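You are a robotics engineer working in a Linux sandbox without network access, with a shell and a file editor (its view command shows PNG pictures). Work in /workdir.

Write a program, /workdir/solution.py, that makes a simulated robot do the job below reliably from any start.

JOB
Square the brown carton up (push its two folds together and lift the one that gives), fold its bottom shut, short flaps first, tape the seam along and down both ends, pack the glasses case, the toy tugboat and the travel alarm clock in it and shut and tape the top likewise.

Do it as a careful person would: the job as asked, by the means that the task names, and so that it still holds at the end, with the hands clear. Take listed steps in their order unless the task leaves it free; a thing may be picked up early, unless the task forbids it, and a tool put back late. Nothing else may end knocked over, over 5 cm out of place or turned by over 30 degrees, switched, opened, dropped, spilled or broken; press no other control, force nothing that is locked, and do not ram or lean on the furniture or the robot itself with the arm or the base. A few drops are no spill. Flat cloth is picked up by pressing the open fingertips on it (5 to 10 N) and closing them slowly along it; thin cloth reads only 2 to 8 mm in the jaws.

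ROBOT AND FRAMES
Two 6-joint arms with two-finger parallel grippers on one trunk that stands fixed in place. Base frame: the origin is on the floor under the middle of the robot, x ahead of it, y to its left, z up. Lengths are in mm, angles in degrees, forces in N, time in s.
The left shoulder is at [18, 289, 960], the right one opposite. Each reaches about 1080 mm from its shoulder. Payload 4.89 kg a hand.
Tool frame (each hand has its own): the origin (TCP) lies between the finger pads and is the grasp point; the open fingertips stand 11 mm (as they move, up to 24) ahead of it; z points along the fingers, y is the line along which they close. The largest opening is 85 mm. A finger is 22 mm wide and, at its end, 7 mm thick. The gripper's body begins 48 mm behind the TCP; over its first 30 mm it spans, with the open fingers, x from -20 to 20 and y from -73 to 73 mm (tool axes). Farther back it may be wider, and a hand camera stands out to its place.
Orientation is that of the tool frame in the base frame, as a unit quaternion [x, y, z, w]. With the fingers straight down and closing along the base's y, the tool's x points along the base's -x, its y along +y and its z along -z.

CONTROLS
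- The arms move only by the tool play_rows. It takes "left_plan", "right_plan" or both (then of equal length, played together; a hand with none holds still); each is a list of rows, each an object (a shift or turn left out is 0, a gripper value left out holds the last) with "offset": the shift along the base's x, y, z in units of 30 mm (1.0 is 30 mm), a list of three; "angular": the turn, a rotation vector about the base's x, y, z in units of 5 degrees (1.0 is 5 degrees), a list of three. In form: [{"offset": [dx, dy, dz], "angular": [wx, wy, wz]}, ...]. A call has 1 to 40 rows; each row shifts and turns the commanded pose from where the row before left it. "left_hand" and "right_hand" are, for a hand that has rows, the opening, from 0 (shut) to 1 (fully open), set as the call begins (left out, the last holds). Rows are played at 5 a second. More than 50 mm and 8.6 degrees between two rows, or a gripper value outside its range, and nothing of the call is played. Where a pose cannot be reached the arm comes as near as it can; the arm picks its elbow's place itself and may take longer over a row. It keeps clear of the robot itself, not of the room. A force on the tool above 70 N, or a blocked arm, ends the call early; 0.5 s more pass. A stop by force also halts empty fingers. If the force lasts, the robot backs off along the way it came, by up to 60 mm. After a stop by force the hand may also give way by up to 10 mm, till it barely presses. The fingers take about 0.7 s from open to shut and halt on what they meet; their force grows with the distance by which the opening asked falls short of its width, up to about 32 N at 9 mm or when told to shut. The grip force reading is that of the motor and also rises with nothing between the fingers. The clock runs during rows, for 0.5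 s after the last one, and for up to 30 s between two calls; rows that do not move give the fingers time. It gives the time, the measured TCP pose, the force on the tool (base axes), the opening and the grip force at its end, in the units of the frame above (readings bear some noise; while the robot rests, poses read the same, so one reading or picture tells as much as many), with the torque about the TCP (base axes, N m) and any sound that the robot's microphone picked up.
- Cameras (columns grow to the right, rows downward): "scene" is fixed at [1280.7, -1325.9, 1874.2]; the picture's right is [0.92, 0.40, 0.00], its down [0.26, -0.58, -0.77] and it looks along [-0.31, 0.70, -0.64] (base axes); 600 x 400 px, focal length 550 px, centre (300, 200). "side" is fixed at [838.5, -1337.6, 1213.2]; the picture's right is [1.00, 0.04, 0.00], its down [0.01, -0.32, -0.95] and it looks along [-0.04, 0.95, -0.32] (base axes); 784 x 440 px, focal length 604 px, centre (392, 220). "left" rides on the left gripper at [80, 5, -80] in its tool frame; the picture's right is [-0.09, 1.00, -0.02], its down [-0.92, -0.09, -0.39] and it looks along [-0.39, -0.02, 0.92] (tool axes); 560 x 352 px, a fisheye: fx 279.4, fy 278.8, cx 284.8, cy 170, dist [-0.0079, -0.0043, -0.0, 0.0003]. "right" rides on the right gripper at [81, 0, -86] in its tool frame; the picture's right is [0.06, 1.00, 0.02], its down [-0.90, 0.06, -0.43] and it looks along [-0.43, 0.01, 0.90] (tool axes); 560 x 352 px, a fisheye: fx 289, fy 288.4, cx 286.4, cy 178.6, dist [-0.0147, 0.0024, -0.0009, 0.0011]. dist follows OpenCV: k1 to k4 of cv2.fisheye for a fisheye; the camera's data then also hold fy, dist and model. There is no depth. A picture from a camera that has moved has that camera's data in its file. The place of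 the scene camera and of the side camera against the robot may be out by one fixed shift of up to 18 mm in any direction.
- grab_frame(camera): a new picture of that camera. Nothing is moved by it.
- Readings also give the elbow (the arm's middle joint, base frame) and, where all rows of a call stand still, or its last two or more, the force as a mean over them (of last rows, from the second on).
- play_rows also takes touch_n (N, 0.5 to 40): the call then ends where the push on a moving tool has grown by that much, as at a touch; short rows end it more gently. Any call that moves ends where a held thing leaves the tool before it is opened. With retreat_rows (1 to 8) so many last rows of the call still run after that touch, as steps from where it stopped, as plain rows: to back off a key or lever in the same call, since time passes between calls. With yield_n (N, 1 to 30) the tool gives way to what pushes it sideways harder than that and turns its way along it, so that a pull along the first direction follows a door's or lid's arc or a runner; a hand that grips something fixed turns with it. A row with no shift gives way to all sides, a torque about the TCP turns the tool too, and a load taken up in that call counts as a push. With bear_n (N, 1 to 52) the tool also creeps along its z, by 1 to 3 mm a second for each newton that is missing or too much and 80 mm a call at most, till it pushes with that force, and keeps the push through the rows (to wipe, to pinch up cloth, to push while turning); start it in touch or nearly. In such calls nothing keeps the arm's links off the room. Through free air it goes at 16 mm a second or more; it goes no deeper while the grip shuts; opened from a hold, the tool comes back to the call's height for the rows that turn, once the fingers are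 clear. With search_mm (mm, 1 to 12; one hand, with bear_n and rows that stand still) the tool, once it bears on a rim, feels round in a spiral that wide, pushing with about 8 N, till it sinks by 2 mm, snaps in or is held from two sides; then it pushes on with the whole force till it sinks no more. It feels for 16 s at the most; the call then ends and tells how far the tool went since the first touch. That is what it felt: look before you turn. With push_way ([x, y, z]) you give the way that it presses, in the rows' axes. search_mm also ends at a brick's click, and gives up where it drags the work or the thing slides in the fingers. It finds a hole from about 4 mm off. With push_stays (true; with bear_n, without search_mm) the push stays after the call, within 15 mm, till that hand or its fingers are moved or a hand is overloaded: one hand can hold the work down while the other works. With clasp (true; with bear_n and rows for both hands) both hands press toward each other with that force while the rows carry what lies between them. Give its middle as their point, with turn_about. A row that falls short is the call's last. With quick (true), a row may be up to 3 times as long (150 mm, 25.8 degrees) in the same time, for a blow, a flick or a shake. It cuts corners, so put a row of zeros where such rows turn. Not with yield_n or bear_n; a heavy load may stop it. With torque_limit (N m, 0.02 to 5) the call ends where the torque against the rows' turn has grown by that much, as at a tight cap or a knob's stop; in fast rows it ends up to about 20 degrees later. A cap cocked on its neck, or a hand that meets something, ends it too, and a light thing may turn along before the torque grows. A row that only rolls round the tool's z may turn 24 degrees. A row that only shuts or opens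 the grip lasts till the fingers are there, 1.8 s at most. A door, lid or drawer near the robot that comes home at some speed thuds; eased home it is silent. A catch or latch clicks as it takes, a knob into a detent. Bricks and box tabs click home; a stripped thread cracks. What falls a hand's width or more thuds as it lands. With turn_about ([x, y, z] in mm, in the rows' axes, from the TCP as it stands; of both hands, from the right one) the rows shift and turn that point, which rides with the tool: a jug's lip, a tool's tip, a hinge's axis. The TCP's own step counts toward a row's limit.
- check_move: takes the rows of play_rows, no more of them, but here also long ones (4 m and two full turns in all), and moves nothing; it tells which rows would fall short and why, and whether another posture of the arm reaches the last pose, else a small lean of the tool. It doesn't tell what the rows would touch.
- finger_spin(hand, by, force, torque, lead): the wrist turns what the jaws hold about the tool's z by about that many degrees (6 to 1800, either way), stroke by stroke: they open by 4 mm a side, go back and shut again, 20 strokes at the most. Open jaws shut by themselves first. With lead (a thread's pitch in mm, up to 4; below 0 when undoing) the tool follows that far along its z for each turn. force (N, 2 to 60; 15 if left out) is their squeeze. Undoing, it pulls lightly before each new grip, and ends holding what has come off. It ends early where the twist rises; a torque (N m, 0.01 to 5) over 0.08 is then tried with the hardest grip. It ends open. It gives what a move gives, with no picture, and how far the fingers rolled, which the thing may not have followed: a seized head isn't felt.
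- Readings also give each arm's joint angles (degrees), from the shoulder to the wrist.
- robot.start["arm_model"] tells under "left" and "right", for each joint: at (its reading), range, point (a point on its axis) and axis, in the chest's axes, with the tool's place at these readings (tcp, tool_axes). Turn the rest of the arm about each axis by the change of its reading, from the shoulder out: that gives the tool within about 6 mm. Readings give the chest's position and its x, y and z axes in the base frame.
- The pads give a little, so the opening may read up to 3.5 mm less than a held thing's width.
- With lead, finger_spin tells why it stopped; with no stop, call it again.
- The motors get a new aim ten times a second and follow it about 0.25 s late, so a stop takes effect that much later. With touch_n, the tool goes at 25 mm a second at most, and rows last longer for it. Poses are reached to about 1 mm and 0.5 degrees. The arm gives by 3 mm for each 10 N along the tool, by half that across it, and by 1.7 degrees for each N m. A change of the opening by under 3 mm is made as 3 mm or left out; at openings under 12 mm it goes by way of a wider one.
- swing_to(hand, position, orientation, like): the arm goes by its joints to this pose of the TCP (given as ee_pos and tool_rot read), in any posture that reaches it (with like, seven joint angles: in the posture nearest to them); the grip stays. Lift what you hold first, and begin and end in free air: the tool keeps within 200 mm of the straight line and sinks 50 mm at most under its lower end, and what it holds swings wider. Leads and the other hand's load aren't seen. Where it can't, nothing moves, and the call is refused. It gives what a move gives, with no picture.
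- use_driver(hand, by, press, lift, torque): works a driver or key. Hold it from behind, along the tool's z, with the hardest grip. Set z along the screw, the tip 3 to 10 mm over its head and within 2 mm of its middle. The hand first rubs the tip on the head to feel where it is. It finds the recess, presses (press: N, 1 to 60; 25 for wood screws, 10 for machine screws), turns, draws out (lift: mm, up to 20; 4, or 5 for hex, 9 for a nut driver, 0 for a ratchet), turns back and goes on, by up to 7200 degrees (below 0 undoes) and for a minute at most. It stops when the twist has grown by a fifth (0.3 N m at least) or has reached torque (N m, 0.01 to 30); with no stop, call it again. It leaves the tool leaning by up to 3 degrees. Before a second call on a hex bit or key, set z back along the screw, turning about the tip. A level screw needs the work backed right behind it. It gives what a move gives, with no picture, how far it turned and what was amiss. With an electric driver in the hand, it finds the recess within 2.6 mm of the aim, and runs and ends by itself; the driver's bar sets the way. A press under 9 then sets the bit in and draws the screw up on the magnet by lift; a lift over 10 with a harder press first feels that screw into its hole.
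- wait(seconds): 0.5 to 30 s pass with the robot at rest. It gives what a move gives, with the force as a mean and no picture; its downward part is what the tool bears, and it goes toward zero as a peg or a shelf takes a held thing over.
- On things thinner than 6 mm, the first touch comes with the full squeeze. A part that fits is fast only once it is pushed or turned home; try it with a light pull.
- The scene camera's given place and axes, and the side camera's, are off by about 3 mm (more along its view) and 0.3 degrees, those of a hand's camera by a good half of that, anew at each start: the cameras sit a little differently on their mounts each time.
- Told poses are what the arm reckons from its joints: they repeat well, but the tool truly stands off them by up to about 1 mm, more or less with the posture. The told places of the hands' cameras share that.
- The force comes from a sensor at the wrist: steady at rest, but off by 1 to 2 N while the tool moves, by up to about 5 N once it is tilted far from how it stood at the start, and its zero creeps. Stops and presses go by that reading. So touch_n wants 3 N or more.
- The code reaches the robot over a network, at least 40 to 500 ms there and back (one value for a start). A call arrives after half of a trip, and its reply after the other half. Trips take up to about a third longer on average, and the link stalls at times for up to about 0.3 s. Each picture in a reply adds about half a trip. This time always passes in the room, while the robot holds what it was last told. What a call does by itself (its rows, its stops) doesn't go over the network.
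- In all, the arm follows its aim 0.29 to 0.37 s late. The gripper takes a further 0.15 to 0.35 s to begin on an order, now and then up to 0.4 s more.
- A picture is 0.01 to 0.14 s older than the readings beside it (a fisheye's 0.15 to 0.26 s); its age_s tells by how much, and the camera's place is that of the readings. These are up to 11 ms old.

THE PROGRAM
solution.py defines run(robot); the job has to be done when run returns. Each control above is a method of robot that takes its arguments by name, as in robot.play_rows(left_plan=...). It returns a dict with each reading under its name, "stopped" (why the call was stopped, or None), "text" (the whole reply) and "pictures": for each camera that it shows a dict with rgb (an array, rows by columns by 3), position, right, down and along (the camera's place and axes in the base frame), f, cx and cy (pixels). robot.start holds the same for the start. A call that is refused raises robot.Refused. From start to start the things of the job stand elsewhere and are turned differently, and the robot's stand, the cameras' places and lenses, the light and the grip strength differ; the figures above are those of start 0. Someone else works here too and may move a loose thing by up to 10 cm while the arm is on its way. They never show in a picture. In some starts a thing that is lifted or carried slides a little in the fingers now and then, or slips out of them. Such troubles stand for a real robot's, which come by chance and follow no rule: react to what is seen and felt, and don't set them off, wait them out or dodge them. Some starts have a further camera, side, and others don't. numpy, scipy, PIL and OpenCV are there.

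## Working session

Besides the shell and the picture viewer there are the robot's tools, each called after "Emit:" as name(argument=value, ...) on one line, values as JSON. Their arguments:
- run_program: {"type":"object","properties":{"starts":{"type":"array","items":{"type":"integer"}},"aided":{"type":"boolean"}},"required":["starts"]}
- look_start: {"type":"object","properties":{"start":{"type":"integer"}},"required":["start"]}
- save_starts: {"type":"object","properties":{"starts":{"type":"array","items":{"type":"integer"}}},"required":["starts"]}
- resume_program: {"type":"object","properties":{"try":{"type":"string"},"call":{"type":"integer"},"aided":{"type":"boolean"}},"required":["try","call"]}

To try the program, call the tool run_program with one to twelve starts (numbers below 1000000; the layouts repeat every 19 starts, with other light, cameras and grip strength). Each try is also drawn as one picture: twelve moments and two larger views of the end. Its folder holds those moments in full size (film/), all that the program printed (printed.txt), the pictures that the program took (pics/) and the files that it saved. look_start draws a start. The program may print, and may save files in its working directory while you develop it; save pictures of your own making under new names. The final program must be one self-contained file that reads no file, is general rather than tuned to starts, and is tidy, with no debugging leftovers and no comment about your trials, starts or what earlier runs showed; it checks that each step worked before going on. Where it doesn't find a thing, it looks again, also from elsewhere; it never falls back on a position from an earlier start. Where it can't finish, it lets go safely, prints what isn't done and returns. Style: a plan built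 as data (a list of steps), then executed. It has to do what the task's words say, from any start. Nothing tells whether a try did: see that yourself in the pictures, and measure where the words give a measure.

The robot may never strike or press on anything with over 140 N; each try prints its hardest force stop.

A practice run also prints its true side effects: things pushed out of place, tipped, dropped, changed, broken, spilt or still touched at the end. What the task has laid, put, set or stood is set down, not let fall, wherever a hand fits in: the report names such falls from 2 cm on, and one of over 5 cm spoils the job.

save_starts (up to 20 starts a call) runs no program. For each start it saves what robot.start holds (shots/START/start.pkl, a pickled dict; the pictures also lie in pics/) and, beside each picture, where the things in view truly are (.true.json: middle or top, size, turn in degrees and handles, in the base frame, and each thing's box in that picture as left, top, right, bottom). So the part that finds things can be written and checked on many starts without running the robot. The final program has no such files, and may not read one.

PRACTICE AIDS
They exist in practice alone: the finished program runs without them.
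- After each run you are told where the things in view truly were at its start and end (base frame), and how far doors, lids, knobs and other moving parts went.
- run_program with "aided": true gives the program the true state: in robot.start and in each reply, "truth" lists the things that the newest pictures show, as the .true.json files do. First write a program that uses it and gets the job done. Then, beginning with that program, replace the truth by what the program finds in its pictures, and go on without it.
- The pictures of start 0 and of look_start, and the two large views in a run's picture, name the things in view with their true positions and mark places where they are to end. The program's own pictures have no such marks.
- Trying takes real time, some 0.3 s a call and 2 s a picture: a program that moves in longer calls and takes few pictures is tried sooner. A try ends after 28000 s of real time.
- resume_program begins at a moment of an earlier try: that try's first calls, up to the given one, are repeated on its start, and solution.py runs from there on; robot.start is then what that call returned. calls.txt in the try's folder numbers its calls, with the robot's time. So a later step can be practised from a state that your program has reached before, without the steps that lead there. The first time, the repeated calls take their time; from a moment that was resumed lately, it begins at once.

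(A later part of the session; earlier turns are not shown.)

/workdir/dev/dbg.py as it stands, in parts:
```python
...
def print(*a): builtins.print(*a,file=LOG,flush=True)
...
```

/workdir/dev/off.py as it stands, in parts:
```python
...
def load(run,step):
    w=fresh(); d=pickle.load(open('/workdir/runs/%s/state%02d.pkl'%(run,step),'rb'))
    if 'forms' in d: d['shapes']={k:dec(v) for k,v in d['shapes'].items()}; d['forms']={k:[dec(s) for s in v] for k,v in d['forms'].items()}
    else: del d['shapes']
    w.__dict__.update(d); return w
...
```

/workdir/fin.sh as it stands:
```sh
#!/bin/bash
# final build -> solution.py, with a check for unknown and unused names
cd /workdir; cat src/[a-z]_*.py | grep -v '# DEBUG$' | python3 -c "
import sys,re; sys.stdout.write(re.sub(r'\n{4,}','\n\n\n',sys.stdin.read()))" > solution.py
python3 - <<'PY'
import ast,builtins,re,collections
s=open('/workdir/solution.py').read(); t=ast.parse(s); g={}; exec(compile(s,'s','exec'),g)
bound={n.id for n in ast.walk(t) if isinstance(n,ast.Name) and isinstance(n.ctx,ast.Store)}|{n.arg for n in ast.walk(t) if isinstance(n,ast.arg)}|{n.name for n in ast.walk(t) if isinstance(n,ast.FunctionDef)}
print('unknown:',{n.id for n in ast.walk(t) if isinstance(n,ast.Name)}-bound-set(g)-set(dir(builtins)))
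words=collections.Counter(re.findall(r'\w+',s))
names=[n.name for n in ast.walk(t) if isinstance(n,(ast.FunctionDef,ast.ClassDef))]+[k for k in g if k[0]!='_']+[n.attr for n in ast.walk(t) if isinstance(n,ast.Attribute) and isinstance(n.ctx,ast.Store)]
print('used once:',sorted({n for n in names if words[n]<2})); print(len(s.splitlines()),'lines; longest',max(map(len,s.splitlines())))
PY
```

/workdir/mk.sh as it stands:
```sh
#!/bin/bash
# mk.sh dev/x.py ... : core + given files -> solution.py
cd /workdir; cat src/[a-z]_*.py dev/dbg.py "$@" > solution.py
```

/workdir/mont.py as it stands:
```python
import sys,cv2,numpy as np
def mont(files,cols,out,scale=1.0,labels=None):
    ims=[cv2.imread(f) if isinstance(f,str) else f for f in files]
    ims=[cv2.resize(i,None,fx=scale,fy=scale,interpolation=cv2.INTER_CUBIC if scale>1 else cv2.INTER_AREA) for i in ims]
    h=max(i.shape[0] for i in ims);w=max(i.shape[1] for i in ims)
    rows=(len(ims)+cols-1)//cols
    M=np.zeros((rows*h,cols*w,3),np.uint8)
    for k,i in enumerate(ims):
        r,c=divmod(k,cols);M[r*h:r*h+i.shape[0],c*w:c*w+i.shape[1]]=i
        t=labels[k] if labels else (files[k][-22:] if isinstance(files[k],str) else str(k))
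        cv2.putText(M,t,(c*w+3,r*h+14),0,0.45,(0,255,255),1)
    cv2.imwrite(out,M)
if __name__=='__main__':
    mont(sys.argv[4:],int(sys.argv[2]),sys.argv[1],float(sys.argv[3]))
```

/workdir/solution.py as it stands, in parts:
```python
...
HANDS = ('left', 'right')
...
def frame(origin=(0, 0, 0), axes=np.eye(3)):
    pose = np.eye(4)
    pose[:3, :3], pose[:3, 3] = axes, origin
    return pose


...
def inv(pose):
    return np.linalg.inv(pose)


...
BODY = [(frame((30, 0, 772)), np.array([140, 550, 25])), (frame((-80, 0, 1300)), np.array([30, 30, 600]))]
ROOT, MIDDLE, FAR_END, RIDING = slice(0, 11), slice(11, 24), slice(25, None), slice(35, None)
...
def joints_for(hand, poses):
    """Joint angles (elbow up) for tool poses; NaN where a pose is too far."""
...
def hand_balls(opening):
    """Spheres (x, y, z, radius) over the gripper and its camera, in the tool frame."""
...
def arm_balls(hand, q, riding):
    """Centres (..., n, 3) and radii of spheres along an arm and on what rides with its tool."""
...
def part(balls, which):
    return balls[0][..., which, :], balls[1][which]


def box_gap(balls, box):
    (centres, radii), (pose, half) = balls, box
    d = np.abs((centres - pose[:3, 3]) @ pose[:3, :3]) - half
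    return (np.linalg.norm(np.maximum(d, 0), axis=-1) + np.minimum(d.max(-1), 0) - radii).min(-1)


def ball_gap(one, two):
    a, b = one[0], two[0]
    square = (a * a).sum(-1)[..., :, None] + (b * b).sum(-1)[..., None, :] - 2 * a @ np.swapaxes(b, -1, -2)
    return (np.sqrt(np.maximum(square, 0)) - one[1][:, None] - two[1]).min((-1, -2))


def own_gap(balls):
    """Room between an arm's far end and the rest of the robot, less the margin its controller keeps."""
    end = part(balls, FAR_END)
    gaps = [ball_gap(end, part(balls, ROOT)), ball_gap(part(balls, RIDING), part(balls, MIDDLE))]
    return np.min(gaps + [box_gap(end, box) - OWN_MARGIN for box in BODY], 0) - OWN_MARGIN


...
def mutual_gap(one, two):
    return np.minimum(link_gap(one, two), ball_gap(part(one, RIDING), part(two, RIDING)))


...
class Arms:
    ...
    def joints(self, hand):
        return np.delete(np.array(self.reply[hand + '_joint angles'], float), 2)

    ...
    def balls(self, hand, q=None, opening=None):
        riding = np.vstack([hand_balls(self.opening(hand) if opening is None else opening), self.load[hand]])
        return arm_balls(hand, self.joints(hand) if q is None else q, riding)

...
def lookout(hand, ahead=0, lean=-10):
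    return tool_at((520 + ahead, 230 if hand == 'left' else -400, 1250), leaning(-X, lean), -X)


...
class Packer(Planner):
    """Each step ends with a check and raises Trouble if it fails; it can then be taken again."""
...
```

View /workdir/runs/074_start260/film.png

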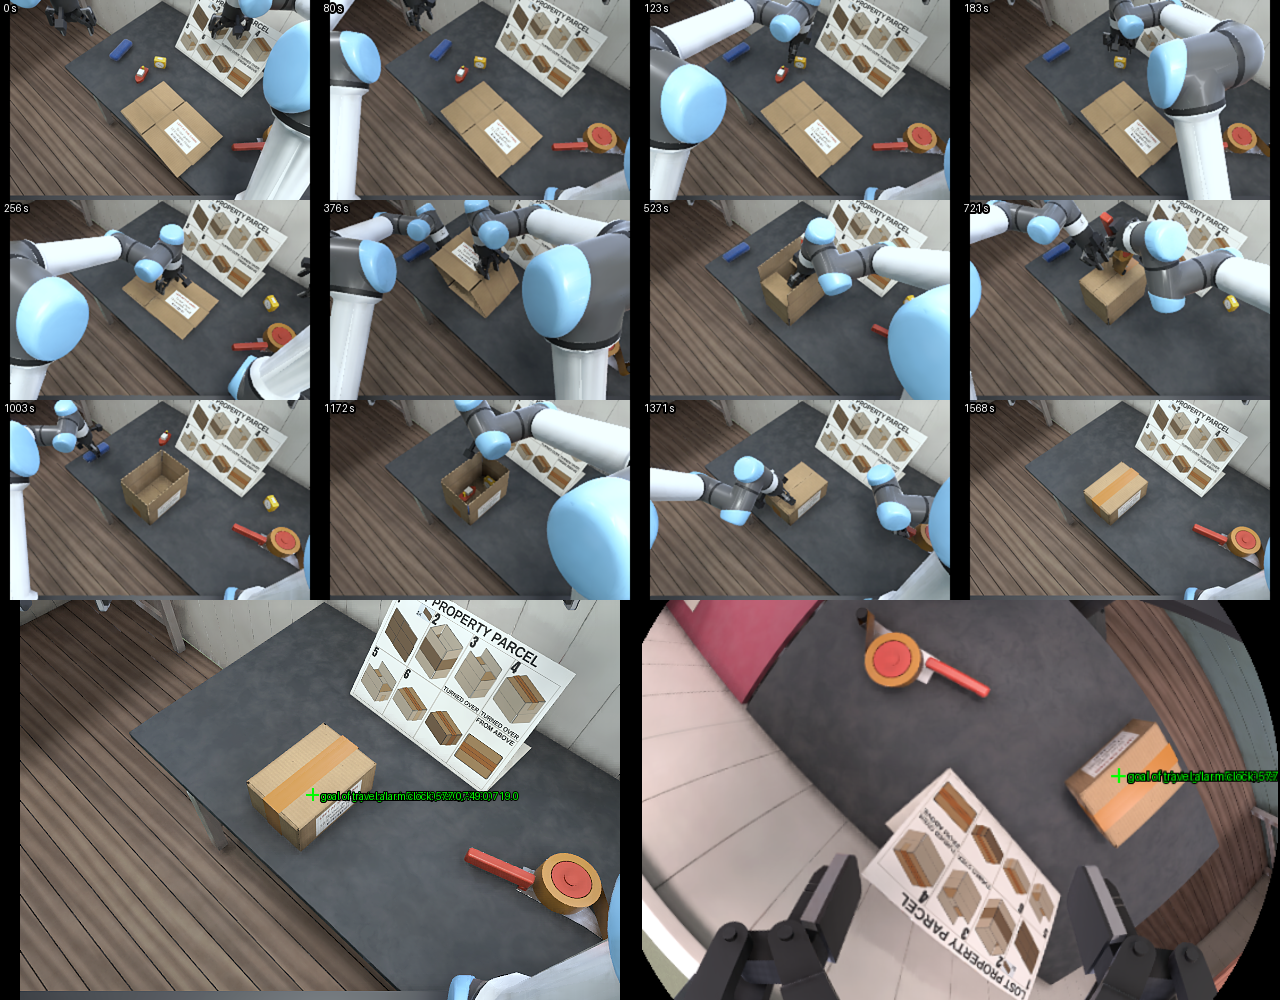

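```bash
cd /workdir && python3 - <<'E'
import glob,json,numpy as np
calls={int(l.split()[0]):l.split()[1:] for l in open('runs/074_start260/calls.txt')}
for f in sorted(glob.glob('runs/074_start260/pics/*.json')):
    d=json.load(open(f)); n=f.split('/')[-1]
    print(n[:-5],np.round(d['position']).astype(int).tolist(),np.round(d['along'],1).tolist(),end=' | ')
print()
print(' '.join('%d:%s%s'%(k,v[0],v[2][0]) for k,v in calls.items() if 560<float(v[0])<900))
E
cat dev/dbg.py | head -90
```

```text
000_left [575, 218, 1117] [0.4, -0.0, -0.9] | 000_right [627, -321, 1041] [0.4, -0.1, -0.9] | 000_scene [70, -72, 1568] [0.5, 0.0, -0.9] | 000_side [808, 765, 1112] [-0.3, -0.9, -0.3] | 005_left [575, 231, 1311] [0.6, -0.0, -0.8] | 006_right [573, -404, 1307] [0.7, -0.1, -0.7] | 008_left [460, 232, 1346] [0.2, -0.0, -1.0] | 009_right [455, -404, 1343] [0.3, -0.1, -1.0] | 025_left [858, 132, 978] [0.1, 0.1, -1.0] | 029_left [792, 172, 900] [0.3, -0.2, -0.9] | 032_left [792, 172, 826] [0.3, -0.2, -0.9] | 045_left [840, 254, 991] [0.0, -0.1, -1.0] | 048_left [699, 25, 983] [-0.0, -0.1, -1.0] | 054_right [734, 14, 923] [-0.0, 0.1, -1.0] | 056_right [734, 15, 849] [-0.0, 0.1, -1.0] | 069_right [930, -85, 983] [-0.2, 0.0, -1.0] | 071_right [767, -66, 987] [-0.1, 0.1, -1.0] | 075_right [683, -51, 905] [0.4, -0.2, -0.9] | 077_right [683, -51, 830] [0.4, -0.2, -0.9] | 090_right [535, -537, 988] [-0.0, -0.1, -1.0] | 092_left [454, -107, 1105] [0.1, -0.1, -1.0] | 096_left [394, -157, 879] [0.3, 0.2, -0.9] | 103_left [613, -110, 1103] [-0.1, 0.1, -1.0] | 107_left [540, -159, 878] [0.3, 0.2, -0.9] | 114_left [612, -110, 1103] [-0.1, 0.1, -1.0] | 116_right [367, -495, 1077] [-0.2, -0.0, -1.0] | 122_left [340, -332, 862] [0.0, -0.7, -0.7] | 124_left [340, -332, 787] [0.0, -0.7, -0.7] | 137_right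 [365, -498, 1084] [0.1, -0.1, -1.0] | 141_left [804, 103, 876] [-0.3, -0.3, -0.9] | 142_right [431, -337, 872] [0.3, 0.3, -0.9] | 160_left [665, -57, 1266] [-0.1, -0.1, -1.0] | 166_left [820, 177, 856] [-0.2, -0.9, -0.5] | 167_right [437, -261, 844] [0.9, 0.3, -0.2] | 180_left [576, -47, 1294] [-0.1, -0.1, -1.0] | 185_left [393, 138, 1066] [0.5, -0.5, -0.7] | 186_right [766, -228, 1061] [-0.5, 0.6, -0.7] | 193_left [576, -45, 1294] [0.1, 0.1, -1.0] | 209_left [578, -46, 1294] [-0.1, -0.1, -1.0] | 219_left [571, -44, 1294] [0.1, 0.1, -1.0] | 221_right [366, -501, 1089] [0.2, -0.0, -1.0] | 224_right [376, -462, 930] [-0.0, -0.2, -1.0] | 226_right [376, -462, 855] [-0.0, -0.2, -1.0] | 232_left [457, 76, 1040] [0.5, -0.5, -0.7] | 249_right [693, -323, 1015] [0.7, 0.7, -0.2] | 308_left [576, -43, 1265] [0.1, 0.1, -1.0] | 310_right [755, -222, 1026] [-0.6, 0.6, -0.6] | 315_right [576, -44, 1264] [0.1, 0.1, -1.0] | 317_right [758, -221, 1028] [-0.4, 0.6, -0.6] | 319_right [397, 135, 1027] [0.4, -0.5, -0.8] | 326_left [345, 136, 903] [0.8, -0.2, -0.5] | 327_right [757, -276, 894] [-0.2, 1.0, -0.2] | 341_left [578, -48, 1266] [-0.1, -0.1, -1.0] | 343_left [549, -72, 1191] [-0.1, -0.1, -1.0] | 348_left [353, 144, 864] [0.7, -0.3, -0.6] | 349_right [757, -276, 856] [-0.3, 0.9, -0.4] | 362_left [576, -47, 1193] [-0.1, -0.1, -1.0] | 364_left [837, 256, 977] [-0.0, -0.2, -1.0] | 368_left [872, 218, 913] [-0.1, 0.2, -1.0] | 370_left [872, 218, 838] [-0.1, 0.2, -1.0] | 377_left [526, 11, 1052] [-0.1, -0.4, -0.9] | 384_right [577, -47, 1195] [0.1, 0.1, -1.0] | 386_right [580, -51, 1192] [0.1, 0.1, -1.0] | 389_right [932, -86, 984] [-0.1, 0.1, -1.0] | 392_right [992, -113, 911] [-0.2, 0.2, -1.0] | 394_right [992, -113, 836] [-0.2, 0.2, -1.0] | 400_right [519, 2, 1048] [0.4, -0.0, -0.9] |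 408_left [578, -48, 1192] [0.1, 0.1, -1.0] | 410_left [577, -49, 1190] [0.1, 0.1, -1.0] | 412_right [534, -541, 988] [0.0, -0.1, -1.0] | 415_right [504, -442, 870] [0.1, -0.7, -0.7] | 417_right [504, -442, 795] [0.1, -0.7, -0.7] | 423_right [560, -39, 1008] [0.5, -0.6, -0.7] | 431_left [578, -48, 1193] [0.1, 0.1, -1.0] | 433_left [577, -48, 1190] [0.1, 0.1, -1.0] | 437_left [400, 137, 992] [0.4, -0.5, -0.7] | 438_right [761, -234, 988] [-0.5, 0.6, -0.7] | 444_left [579, -50, 1193] [-0.1, -0.1, -1.0] | 459_left [576, -47, 1193] [-0.1, -0.1, -1.0] | 469_left [575, -45, 1193] [0.1, 0.1, -1.0] | 471_right [366, -499, 1089] [0.2, -0.0, -1.0] | 474_right [379, -465, 930] [-0.0, -0.2, -1.0] | 476_right [378, -465, 856] [-0.0, -0.2, -1.0] | 481_left [462, 73, 965] [0.5, -0.6, -0.7] | 496_right [688, -329, 941] [0.7, 0.7, -0.2] | 547_left [577, -51, 1164] [0.1, 0.1, -1.0] | 550_right [757, -231, 951] [-0.6, 0.6, -0.6] | 555_right [577, -49, 1164] [0.1, 0.1, -1.0] | 557_right [756, -230, 953] [-0.4, 0.6, -0.6] | 559_right [402, 133, 954] [0.4, -0.5, -0.8] | 
171:561.2p 172:561.5g 173:570.8p 174:573.5p 175:574.7w 176:576.5p 177:584.4p 178:590.2w 179:594.0p 180:597.0p 181:597.3g 182:601.5p 183:601.7g 184:606.2p 185:607.5w 186:607.7g 187:612.4p 188:612.7g 189:615.9p 190:618.3p 191:623.7p 192:625.0w 193:625.2g 194:628.9p 195:630.6p 196:632.3p 197:634.0p 198:635.7p 199:637.4p 200:639.0p 201:640.7p 202:642.4p 203:644.1p 204:645.8p 205:647.5p 206:649.2p 207:656.5p 208:657.8w 209:658.1g 210:661.1p 211:663.1p 212:665.0p 213:666.9p 214:668.7p 215:670.4p 216:672.3p 217:674.2p 218:680.6p 219:683.1p 220:684.8p 221:686.4p 222:688.7p 223:691.0p 224:693.3p 225:695.0p 226:696.8p 227:698.9p 228:705.3p 229:706.6w 230:709.3p 231:711.2p 232:713.0p 233:714.7p 234:716.4p 235:718.1p 236:719.8p 237:721.4p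 238:723.1p 239:724.8p 240:727.2p 241:729.7p 242:732.2p 243:734.6p 244:736.3p 245:738.0p 246:745.7p 247:747.5p 248:749.2p 249:751.1p 250:753.0p 251:754.8p 252:756.7p 253:760.6p 254:763.1p 255:765.3p 256:772.0p 257:781.3p 258:782.7w 259:788.2p 260:792.0p 261:795.0p 262:797.2p 263:801.6p 264:801.9g 265:807.3p 266:807.6g 267:812.0p 268:817.4p 269:826.0p 270:830.0p 271:830.2g 272:835.1p 273:835.4g 274:843.5p 275:843.7g 276:851.0p 277:860.1p 278:869.1p 279:870.8p 280:872.0w 281:872.4g 282:872.8g 283:874.9p 284:877.6p 285:879.3p 286:881.0p 287:882.7p 288:887.7p 289:891.0p 290:893.3p 291:895.1p


import pickle, base64, builtins
LOG=open('log.txt','w')
def print(*a): builtins.print(*a,file=LOG,flush=True)
def truth(a,cam='scene'):
    t=a.robot.grab_frame(camera=cam).get('truth')
    if isinstance(t,dict): t=t.get('things',t)
    return {x['name']:x for x in t or []}
def ang(a,keys='',cam='scene'):
    T=truth(a,cam); d={''.join(w[0] for w in n.split()[2:]):t['now'] for n,t in T.items() if 'now' in t}
    s=' '.join('%s=%s'%kv for kv in d.items())
    t=T.get('brown carton inside')
    return s+(' box %s %s'%(t['top'],t['yaw']) if t else '')
def where(a):
    T=truth(a); return '; '.join('%s %s %s'%(n.split()[-1],t.get('middle',t.get('centre')),t.get('yaw')) for n,t in T.items() if 'carton' not in n)
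VERBOSE=[False]
def trace(a,place,kind,ways):
    if VERBOSE[0] and kind in('roll','glide','feel','land','dwell','take'):
        print('   ',kind,' | '.join('%s F%s off%s o%.0f'%(h[0],(place[:3,:3].T@(a.force(h)-a.zero[h])).round(1).tolist(),(place[:3,:3].T@a.offset[h]).round(1).tolist() if kind in('feel','roll') else '',a.opening(h))+(' g%.0f'%a.reply[h+'_gripper_force'] if kind=='take' else '') for h in ways or HANDS).replace(', ',','),a.sounds[-1:] or '','t%.0f'%a.reply['time'])
KEEP='aim load table things top half places shapes forms mounts work_spot flat_spot reserved lane quarter side'.split()
KNOWN=SHAPES+[a for p in PLAN for a in p if isinstance(a,Shape)]+FALLEN_GUNS
def enc(s): return next((i for i,k in enumerate(KNOWN) if k is s),tuple(s))
def dec(s): return KNOWN[s] if isinstance(s,int) else Shape(*s)
def dump(w,i):
    d={k:getattr(w,k) for k in KEEP if hasattr(w,k)}; d['shapes']={k:enc(v) for k,v in w.shapes.items()}; d['forms']={k:[enc(s) for s in v] for k,v in w.forms.items()}
    pickle.dump(d,open('state%02d.pkl'%i,'wb'))
def restore(w,text):
    d=pickle.loads(base64.b64decode(text)); d['shapes']={k:dec(v) for k,v in d['shapes'].items()}; d['forms']={k:[dec(s) for s in v] for k,v in d['forms'].items()}; w.__dict__.update(d)
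TN={LEAFLET:'leaflet',GUN:'red tape gun',CASE:'glasses case',BOAT:'toy tugboat',CLOCK:'travel alarm clock'}
TRUTH={}
class Spy:
    def __init__(s,r): s.r=r
    def __getattr__(s,k): return getattr(s.r,k)
    def grab_frame(s,camera):
        g=s.r.grab_frame(camera=camera); t=g.get('truth')
        if isinstance(t,dict): t=t.get('things',t)
        TRUTH.clear(); TRUTH.update({x['name']:x for x in t or []}); return g
def seen(w,name,fits,sights):
    f,shape=max(fits,key=lambda p:p[0].quality-.1*(p[1] is not TAPE_GUN) if name==GUN else (p[0].quality>0.55,p[0].cover)); e=''
    if f.pose is not None:
        t=TRUTH.get(TN.get(name,'brown carton inside'))
        if t and shape is not FLAT:
            d=apply(inv(f.pose),t.get('centre',t.get('top'))); e='err %.0f %.0f %.0f'%(d[0],d[1],wrap(t['yaw']-yaw_of(f.pose),90))+(' tilt %d'%t['tilt'] if t.get('tilt') else '')
        e='(%.0f,%.0f) %.0f '%(*f.pose[:2,3],yaw_of(f.pose))+e
    print('  locate' if len(sights)==1 else '  find',name.split()[-1],e,' '.join('%.2f/%.0f'%(p[0].quality,p[0].cover) for p in fits))
def troubled(w,e):
    import sys,traceback
    if not isinstance(sys.exc_info()[1],Trouble): builtins.print(traceback.format_exc()[-900:])
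    print('TROUBLE',e,'t%.0f'%w.reply['time']); builtins.print('T',STEP[0],e[:110]); print('  TRUTH',ang(w),where(w))
STEP=[0]
def dev_run(robot,first=0,last=99,state=None,verbose=True):
    VERBOSE[0]=verbose; w=Packer(Spy(robot))
    if state: restore(w,state)
    for i,(text,step,*a) in enumerate(PLAN):
        if first<=i<=last:
            dump(w,i); print(i,text,'t%.1f'%w.reply['time']); STEP[0]=i
            if not w.attempt(text,step,*a): builtins.print('GAVE UP'); return
            if verbose and i>4: print('  TRUTH',ang(w))
    dump(w,last+1); print(last+1,'end','t%.1f'%w.reply['time'])
```

```bash
cd /workdir && cat > dev/x260.py <<'E'
def run(robot):
    builtins.print(robot.start['text'][:1500])
    w=Packer(robot)
    for h in HANDS:
        b=w.balls(h); end=part(b,FAR_END)
        builtins.print(h,w.joints(h),own_gap(b),ball_gap(end, part(b, ROOT)), ball_gap(part(b, RIDING), part(b, MIDDLE)),[box_gap(end, box) for box in BODY],[box_gap(part(b,MIDDLE), box) for box in BODY])
    builtins.print(mutual_gap(w.balls('left'),w.balls('right')))
E
./mk.sh dev/x260.py
```

```text
(no output)
```

Emit:
resume_program(try="074_start260", call=268)

```text
start 260: the program ran to its end; ended at 819 s after 1 calls; force stops 0; side effects: none; picture: runs/075_start260/film.png
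truly, at the start (base frame, mm): brown carton middle [509.0, -57.0, 713.0], turned -140.0 degrees; glasses case middle [855.0, 132.0, 728.0], turned -32.0 degrees; brown carton inside top [482.0, -25.0, 790.0], turned -140.0 degrees; toy tugboat middle [699.0, 25.0, 734.0], turned 158.0 degrees; travel alarm clock middle [763.0, -65.0, 739.0], turned -102.0 degrees; leaflet middle [800.0, -356.0, 844.0], turned -137.0 degrees; brown carton front top flap middle [565.0, -123.0, 713.0], turned to 0.0 degrees (shut 90.0, open 0.0); brown carton left top flap middle [589.0, -98.0, 720.0], turned to 0.0 degrees (shut 90.0, open 0.0); brown carton back top flap middle [450.0, -220.0, 722.0], turned to 0.0 degrees (shut 90.0, open 0.0); brown carton left bottom flap middle [483.0, 28.0, 720.0], turned to 0.0 degrees (shut 90.0, open 0.0); brown carton left wall middle [536.0, -35.0, 720.0], turned to 2.0 degrees (shut 90.0, open 0.0); brown carton back wall middle [395.0, -154.0, 722.0], turned to 178.0 degrees (shut 90.0, open 0.0); brown carton front bottom flap middle [453.0, 9.0, 713.0], turned to 0.0 degrees (shut 90.0, open 0.0); red tape gun middle [367.0, -495.0, 741.0], turned -87.0 degrees
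truly, at the end (base frame, mm): brown carton middle [522.0, -98.0, 836.0], turned -45.0 degrees; glasses case middle [839.0, 254.0, 728.0], turned -45.0 degrees; brown carton inside top [576.0, -44.0, 878.0], turned -45.0 degrees; toy tugboat middle [935.0, -87.0, 734.0], turned 150.0 degrees; travel alarm clock middle [536.0, -539.0, 739.0], turned -165.0 degrees; brown carton left bottom flap middle [524.0, 8.0, 880.0], turned to 89.9 degrees (shut 90.0, open 0.0); brown carton left wall middle [497.0, 35.0, 836.0], turned to 90.0 degrees (shut 90.0, open 0.0); brown carton front bottom flap middle [549.0, -71.0, 884.0], turned to 90.2 degrees (shut 90.0, open 0.0); brown carton left top flap middle [497.0, 35.0, 753.0], turned to -0.1 degrees (shut 90.0, open 0.0); brown carton back bottom flap middle [604.0, -16.0, 884.0], turned to 90.2 degrees (shut 90.0, open 0.0); brown carton back wall middle [630.0, 11.0, 836.0], turned to 90.0 degrees (shut 90.0, open 0.0); brown carton right bottom flap middle [629.0, -95.0, 880.0], turned to 89.9 degrees (shut 90.0, open 0.0); brown carton front top flap middle [523.0, -98.0, 749.0], turned to 0.8 degrees (shut 90.0, open 0.0); brown carton back top flap middle [630.0, 11.0, 749.0], turned to 1.1 degrees (shut 90.0, open 0.0)
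truly, parts that move: brown carton front top flap turns from 90 (shut) to 0 (open) degrees: 0 at the start, -0.1 to 2.1 on the way, 0.8 at the end; brown carton left top flap turns from 90 (shut) to 0 (open) degrees: 0 at the start, -0.1 to 0 on the way, -0.1 at the end; brown carton back top flap turns from 90 (shut) to 0 (open) degrees: 0 at the start, -0.1 to 1.2 on the way, 1.1 at the end; brown carton left bottom flap turns from 90 (shut) to 0 (open) degrees: 0 at the start, -0.1 to 122.7 on the way, 89.9 at the end; brown carton left wall turns from 90 (shut) to 0 (open) degrees: 2 at the start, 2 to 135 on the way, 90 at the end; brown carton back wall turns from 90 (shut) to 0 (open) degrees: 178 at the start, 45 to 178 on the way, 90 at the end; brown carton front bottom flap turns from 90 (shut) to 0 (open) degrees: 0 at the start, 0 to 90.3 on the way, 90.2 at the end; brown carton back bottom flap turns from 90 (shut) to 0 (open) degrees: 0 at the start, 0 to 90.3 on the way, 90.2 at the end
time: 817.4
left_ee_pos: [519.9, 230.3, 1250.8]
left_tool_rot: [0.0, 0.996, -0.002, -0.085]
left_contact_force: [1.1, -0.8, -0.5]
left_moment: [0.1, 0.19, 0.01]
left_opening: 85.2
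left_gripper_force: 0.1
left_joint angles: [6.1, 6.5, 0.0, 65.1, 61.9, 88.8, 6.1]
left_elbow: [107.0, 408.0, 1381.9]
right_ee_pos: [413.1, 55.3, 944.0]
right_tool_rot: [0.873, 0.138, 0.351, 0.308]
right_contact_force: [-1.2, 1.3, -0.6]
right_moment: [-0.13, -0.18, -0.09]
right_opening: 84.8
right_gripper_force: 0.0
right_joint angles: [59.8, 27.4, 0.0, 102.6, 127.0, 145.6, -136.6]
right_elbow: [152.0, -248.1, 1337.0]
right hand out of reach, approached as far as the arm can: row 22 (row 22: the arm would meet the robot's body; short by 11.0 mm and 4.0 degrees)
right joints allow a turn about the tool's z of: [310.0, -30.0]
chest position: [0.0, -0.1, 960.0]
chest axes: [[1.0, 0.0, 0.0], [0.0, 1.0, 0.0], [0.0, 0.0, 1.0]]
left [ 6.1  6.5 65.1 61.9 88.8  6.1] 95.96050986976792 306.7866036030226 117.96050986976792 [np.float64(561.356581056571), np.float64(496.7672829066448)] [np.float64(470.94403313932844), np.float64(211.14952782541542)]
right [  59.8   27.3  102.6  127.   145.6 -136.6] 52.25656234328696 270.3070077857246 74.25656234328696 [np.float64(208.38189822496858), np.float64(192.344580894383)] [np.float64(296.34713057315565), np.float64(101.79139855543829)]
74.15372404799629
```

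```bash
cd /workdir && cat > /tmp/g.py <<'E'
exec(open('/workdir/bak/074/solution.py').read())
import glob,json
np.set_printoptions(linewidth=200,suppress=True)
q=np.array([59.8,27.3,102.6,127.,145.6,-136.6])
c,r=arm_balls('right',q,hand_balls(85))
D=np.linalg.norm(c[35:,None]-c[None,18:32],axis=-1)-r[35:,None]-r[None,18:32]
print(D.round().astype(int)[:7])
d=json.load(open('/workdir/runs/074_start260/pics/000_right.json')); print(d.keys())
for q5 in (120,130,140,145,150,160,166):
    row=[]
    for q6 in range(-170,171,20):
        qq=q.copy(); qq[4]=q5; qq[5]=q6
        c,r=arm_balls('right',qq,hand_balls(85))
        row.append(ball_gap(part((c,r),RIDING),part((c,r),slice(24,28))))
    print(q5,np.round(row).astype(int))
E
python3 /tmp/g.py; grep -h "robot's body" runs/022_start4/printed.txt runs/023_start4/printed.txt runs/049_start13/printed.txt | cut -c1-300; ls data dev
```

```text
[[360 311 262 214 165 116  67  65  71  92 123 131 105  96]
 [337 288 239 190 141  92  43  45  41  55  84  93  63  51]
 [326 277 229 180 132  85  38  45  29  33  56  67  30  15]
 [343 295 246 197 149 101  54  59  50  60  86  94  72  71]
 [372 324 276 228 181 134  89  85  93 114 144 155 116  88]
 [367 318 270 221 173 126  79  79  79  95 123 134  94  68]
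 [449 400 352 304 256 209 163 156 169 192 221 229 204 190]]
dict_keys(['position', 'right', 'down', 'along', 'f', 'cx', 'cy', 'fy', 'dist', 'model', 'age_s'])
120 [46 46 46 46 46 35 29 30 42 46 46 46 46 46 46 46 46 46]
130 [41 41 41 41 38 16  7 13 25 41 41 41 41 41 41 41 41 41]
140 [ 34  34  31  34  27   2 -13  -9   8  27  34  31  34  34  34  31  31  34]
145 [ 30  26  21  26  24  -2 -21 -21  -2  19  26  21  26  30  29  24  23  27]
150 [ 26  19  12  16  23  -4 -27 -31 -13  10  19  12  16  26  23  17  16  19]
160 [ 12  10  -1  -3   6  -1 -29 -47 -36 -10  10  -1  -3   6  15   6   2   5]
166 [  3   9  -5 -11  -5   5 -24 -49 -49 -24   4  -5 -11  -5   9   3  -3  -3]
!!! right hand out of reach, approached as far as the arm can: row 2 (row 2: the arm would meet the robot's body; short by 13.0 mm and 0.0 degrees)
!!! right hand out of reach, approached as far as the arm can: row 4 (row 4: the arm would meet the robot's body; short by 15.0 mm and 0.0 degrees)
T 6 right hand out of reach, approached as far as the arm can: row 2 (row 2: the arm would meet the robot's body; short by 16.0 mm and 0.0 degrees)
data:
100.pkl
101.pkl
103.pkl
104.pkl
105.pkl
106.pkl
107.pkl
108.pkl
109.pkl
110.pkl
111.pkl
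112.pkl
113.pkl
7.pkl
95.pkl
96.pkl
97.pkl
98.pkl
99.pkl
fits.pkl
layouts.pkl

dev:
col.py
col_stats.py
cvis.py
data.py
dbg.py
e1.py
e10.py
e11.py
e12.py
e13.py
e14.py
e15.py
e16.py
e17.py
e2.py
e3.py
e4.py
e5.py
e6.py
e7.py
e8.py
e9.py
ed.py
ends.py
fake.py
fl.py
flap.py
g2.py
gun.py
gv.py
kin.py
kine.py
lib0.py
lv.py
mb.py
mc.py
mg.py
off.py
pk.py
r.py
r2.py
r3.py
r4.py
sq.py
st020.txt
top.py
topv.py
turn.py
vis2.py
vis3.py
vis_test.py
x.py
x1.py
x217.py
x236.py
x260.py
```

```bash
cd /workdir && cat > dev/pq.py <<'E'
"""pq.py RUN_startN FROM TO: grab_frame calls with camera place and joints"""
import sys,glob,json,numpy as np
exec(open('/workdir/bak/074/solution.py').read())
def mounts(run):
    out={}
    for h in HANDS:
        fs=sorted(glob.glob(run+'/pics/*_%s.json'%h)); d=json.load(open(fs[1]))
        out[h]=inv(lookout(h,150,15))@cam(d)
    return out
def cam(d): return frame(d['position'],Rotation.from_matrix(np.column_stack([d[a] for a in('right','down','along')])).as_matrix())
def shots(run):
    m=mounts(run); calls=[l.split() for l in open(run+'/calls.txt') if 'grab' in l]
    fs=[f for f in sorted(glob.glob(run+'/pics/*.json'),key=lambda f:int(f.split('/')[-1].split('_')[0])) if '/000_' not in f]
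    for c,f in zip(calls,fs):
        h=f[:-5].split('_')[-1]; d=json.load(open(f)); yield int(c[0]),float(c[1]),f.split('/')[-1][:-5],h,cam(d),joints_for(h,cam(d)@inv(m[h]))
if __name__=='__main__':
    for c,t,n,h,p,q in shots('/workdir/runs/'+sys.argv[1]):
        if float(sys.argv[2])<t<float(sys.argv[3]): print(c,t,n,p[:3,3].round().astype(int).tolist(),np.nan_to_num(q).round().astype(int).tolist())
E
python3 dev/pq.py 074_start267 600 1050
cat > /tmp/h.py <<'E'
import sys; sys.path.insert(0,'/workdir/dev')
from pq import *
rows=[]
for run in sorted(glob.glob('/workdir/runs/0[67]*')):
    if run.split('/')[-1][:3] not in('063','064','070','074'): continue
    for c,t,n,h,p,q in shots(run):
        b=arm_balls(h,q,hand_balls(85)); g=np.linalg.norm(b[0][35:]-b[0][24],axis=1)-b[1][35:]-b[1][24]
        rows.append((np.delete(g,[4,5]).min().round(),g[[4,5]].min().round(),run[-12:],n,q.round().tolist()))
rows=[r for r in rows if np.isfinite(r[0])]
print(len(rows))
for r in sorted(rows)[:14]: print(r)
print()
for r in sorted(rows,key=lambda r:r[1])[:8]: print(r)
E
python3 /tmp/h.py | sed 's/np.float64//g'
```

```text
193 608.3 233_left [477, 94, 1041] [24, 11, 109, 143, 81, -20]
208 639.1 249_right [703, -304, 1018] [-10, 27, 96, 151, 41, -33]
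259 772.8 304_left [590, -23, 1268] [20, 33, 41, 65, 76, 62]
261 777.6 306_right [771, -202, 1030] [9, 64, 14, 43, 73, -77]
266 800.5 312_left [592, -23, 1268] [20, 34, 41, 64, 76, 62]
268 805.4 314_right [771, -203, 1029] [-3, 65, 30, 38, 53, 23]
272 822.3 318_right [412, 156, 1030] [47, 27, 82, 108, 116, 93]
278 845.8 325_left [366, 154, 906] [40, 27, 136, 203, 125, -30]
279 846.0 326_right [686, -252, 919] [-7, 57, 60, 51, 32, -42]
294 886.7 341_left [588, -25, 1268] [39, 24, 60, 89, 107, -99]
296 888.9 343_left [563, -49, 1203] [42, 25, 68, 96, 107, -94]
300 902.9 348_left [370, 161, 865] [33, 27, 139, 201, 110, -26]
301 903.2 349_right [685, -252, 871] [-7, 61, 61, 55, 32, -42]
313 937.0 361_right [589, -25, 1196] [28, 44, 33, 59, 95, -14]
315 941.6 363_left [820, 164, 980] [4, 63, 30, 78, 80, 42]
318 946.6 367_left [775, 179, 910] [9, 60, 46, 95, 91, -5]
320 951.3 369_left [775, 179, 836] [9, 64, 48, 102, 91, -5]
326 967.2 375_left [542, 32, 1050] [26, 34, 71, 89, 77, -23]
333 996.6 383_right [590, -23, 1195] [28, 45, 32, 59, 95, -14]
335 998.4 385_right [590, -25, 1193] [28, 44, 33, 60, 95, -14]
337 1003.0 387_left [848, 314, 985] [3, 68, 19, 74, 102, -35]
341 1016.4 391_left [903, 295, 911] [-3, 47, 75, 132, 87, 162]
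343 1021.0 393_left [903, 295, 836] [-3, 53, 76, 139, 87, 162]
350 1043.5 400_left [540, 29, 1050] [33, 33, 75, 101, 109, -10]
4263
((25.0), (66.0), '063_start232', '514_right', [64.0, 30.0, 110.0, 123.0, 146.0, -121.0])
((28.0), (34.0), '074_start260', '319_right', [63.0, 34.0, 93.0, 106.0, 150.0, -92.0])
((30.0), (31.0), '074_start260', '559_right', [62.0, 41.0, 94.0, 113.0, 150.0, -90.0])
((31.0), (17.0), '070_start250', '297_right', [60.0, 29.0, 108.0, 131.0, 152.0, -79.0])
((36.0), (69.0), '074_start270', '508_right', [63.0, 27.0, 112.0, 126.0, 140.0, -121.0])
((40.0), (71.0), '070_start251', '504_right', [63.0, 29.0, 108.0, 120.0, 138.0, -121.0])
((45.0), (22.0), '063_start235', '210_right', [51.0, 72.0, 33.0, 98.0, 139.0, -80.0])
((45.0), (22.0), '063_start235', '212_right', [51.0, 78.0, 33.0, 103.0, 139.0, -80.0])
((45.0), (23.0), '074_start269', '360_left', [55.0, 31.0, 116.0, 166.0, 139.0, 1.0])
((45.0), (24.0), '064_start240', '293_left', [56.0, 27.0, 123.0, 168.0, 139.0, 2.0])
((45.0), (25.0), '063_start234', '203_left', [50.0, 33.0, 126.0, 176.0, 139.0, 3.0])
((45.0), (25.0), '064_start245', '149_left', [51.0, 32.0, 128.0, 178.0, 139.0, 2.0])
((45.0), (26.0), '064_start237', '187_left', [51.0, 33.0, 126.0, 176.0, 139.0, 3.0])
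((46.0), (21.0), '063_start231', '394_left', [55.0, 37.0, 118.0, 176.0, 139.0, -2.0])

((53.0), (16.0), '064_start242', '325_left', [50.0, 33.0, 116.0, 182.0, 132.0, -19.0])
((54.0), (17.0), '064_start242', '344_left', [50.0, 39.0, 117.0, 189.0, 132.0, -19.0])
((31.0), (17.0), '070_start250', '297_right', [60.0, 29.0, 108.0, 131.0, 152.0, -79.0])
((54.0), (17.0), '074_start261', '318_left', [51.0, 33.0, 117.0, 183.0, 132.0, -19.0])
((53.0), (17.0), '074_start261', '337_left', [51.0, 39.0, 117.0, 188.0, 132.0, -18.0])
((56.0), (18.0), '063_start227', '328_left', [41.0, 23.0, 140.0, 199.0, 130.0, -23.0])
((48.0), (18.0), '064_start242', '174_left', [53.0, 42.0, 106.0, 173.0, 137.0, -8.0])
((58.0), (19.0), '064_start246', '333_left', [40.0, 23.0, 140.0, 199.0, 129.0, -24.0])
```

```bash
cd /workdir; python3 mont.py /tmp/a.png 2 1 runs/074_start262/pics/00[0-9]_*.png; ls runs/074_start262/pics/00[0-9]_*.png
```

```text
runs/074_start262/pics/000_left.png
runs/074_start262/pics/000_right.png
runs/074_start262/pics/000_scene.png
runs/074_start262/pics/000_side.png
runs/074_start262/pics/005_left.png
runs/074_start262/pics/006_right.png
runs/074_start262/pics/008_left.png
runs/074_start262/pics/009_right.png
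```

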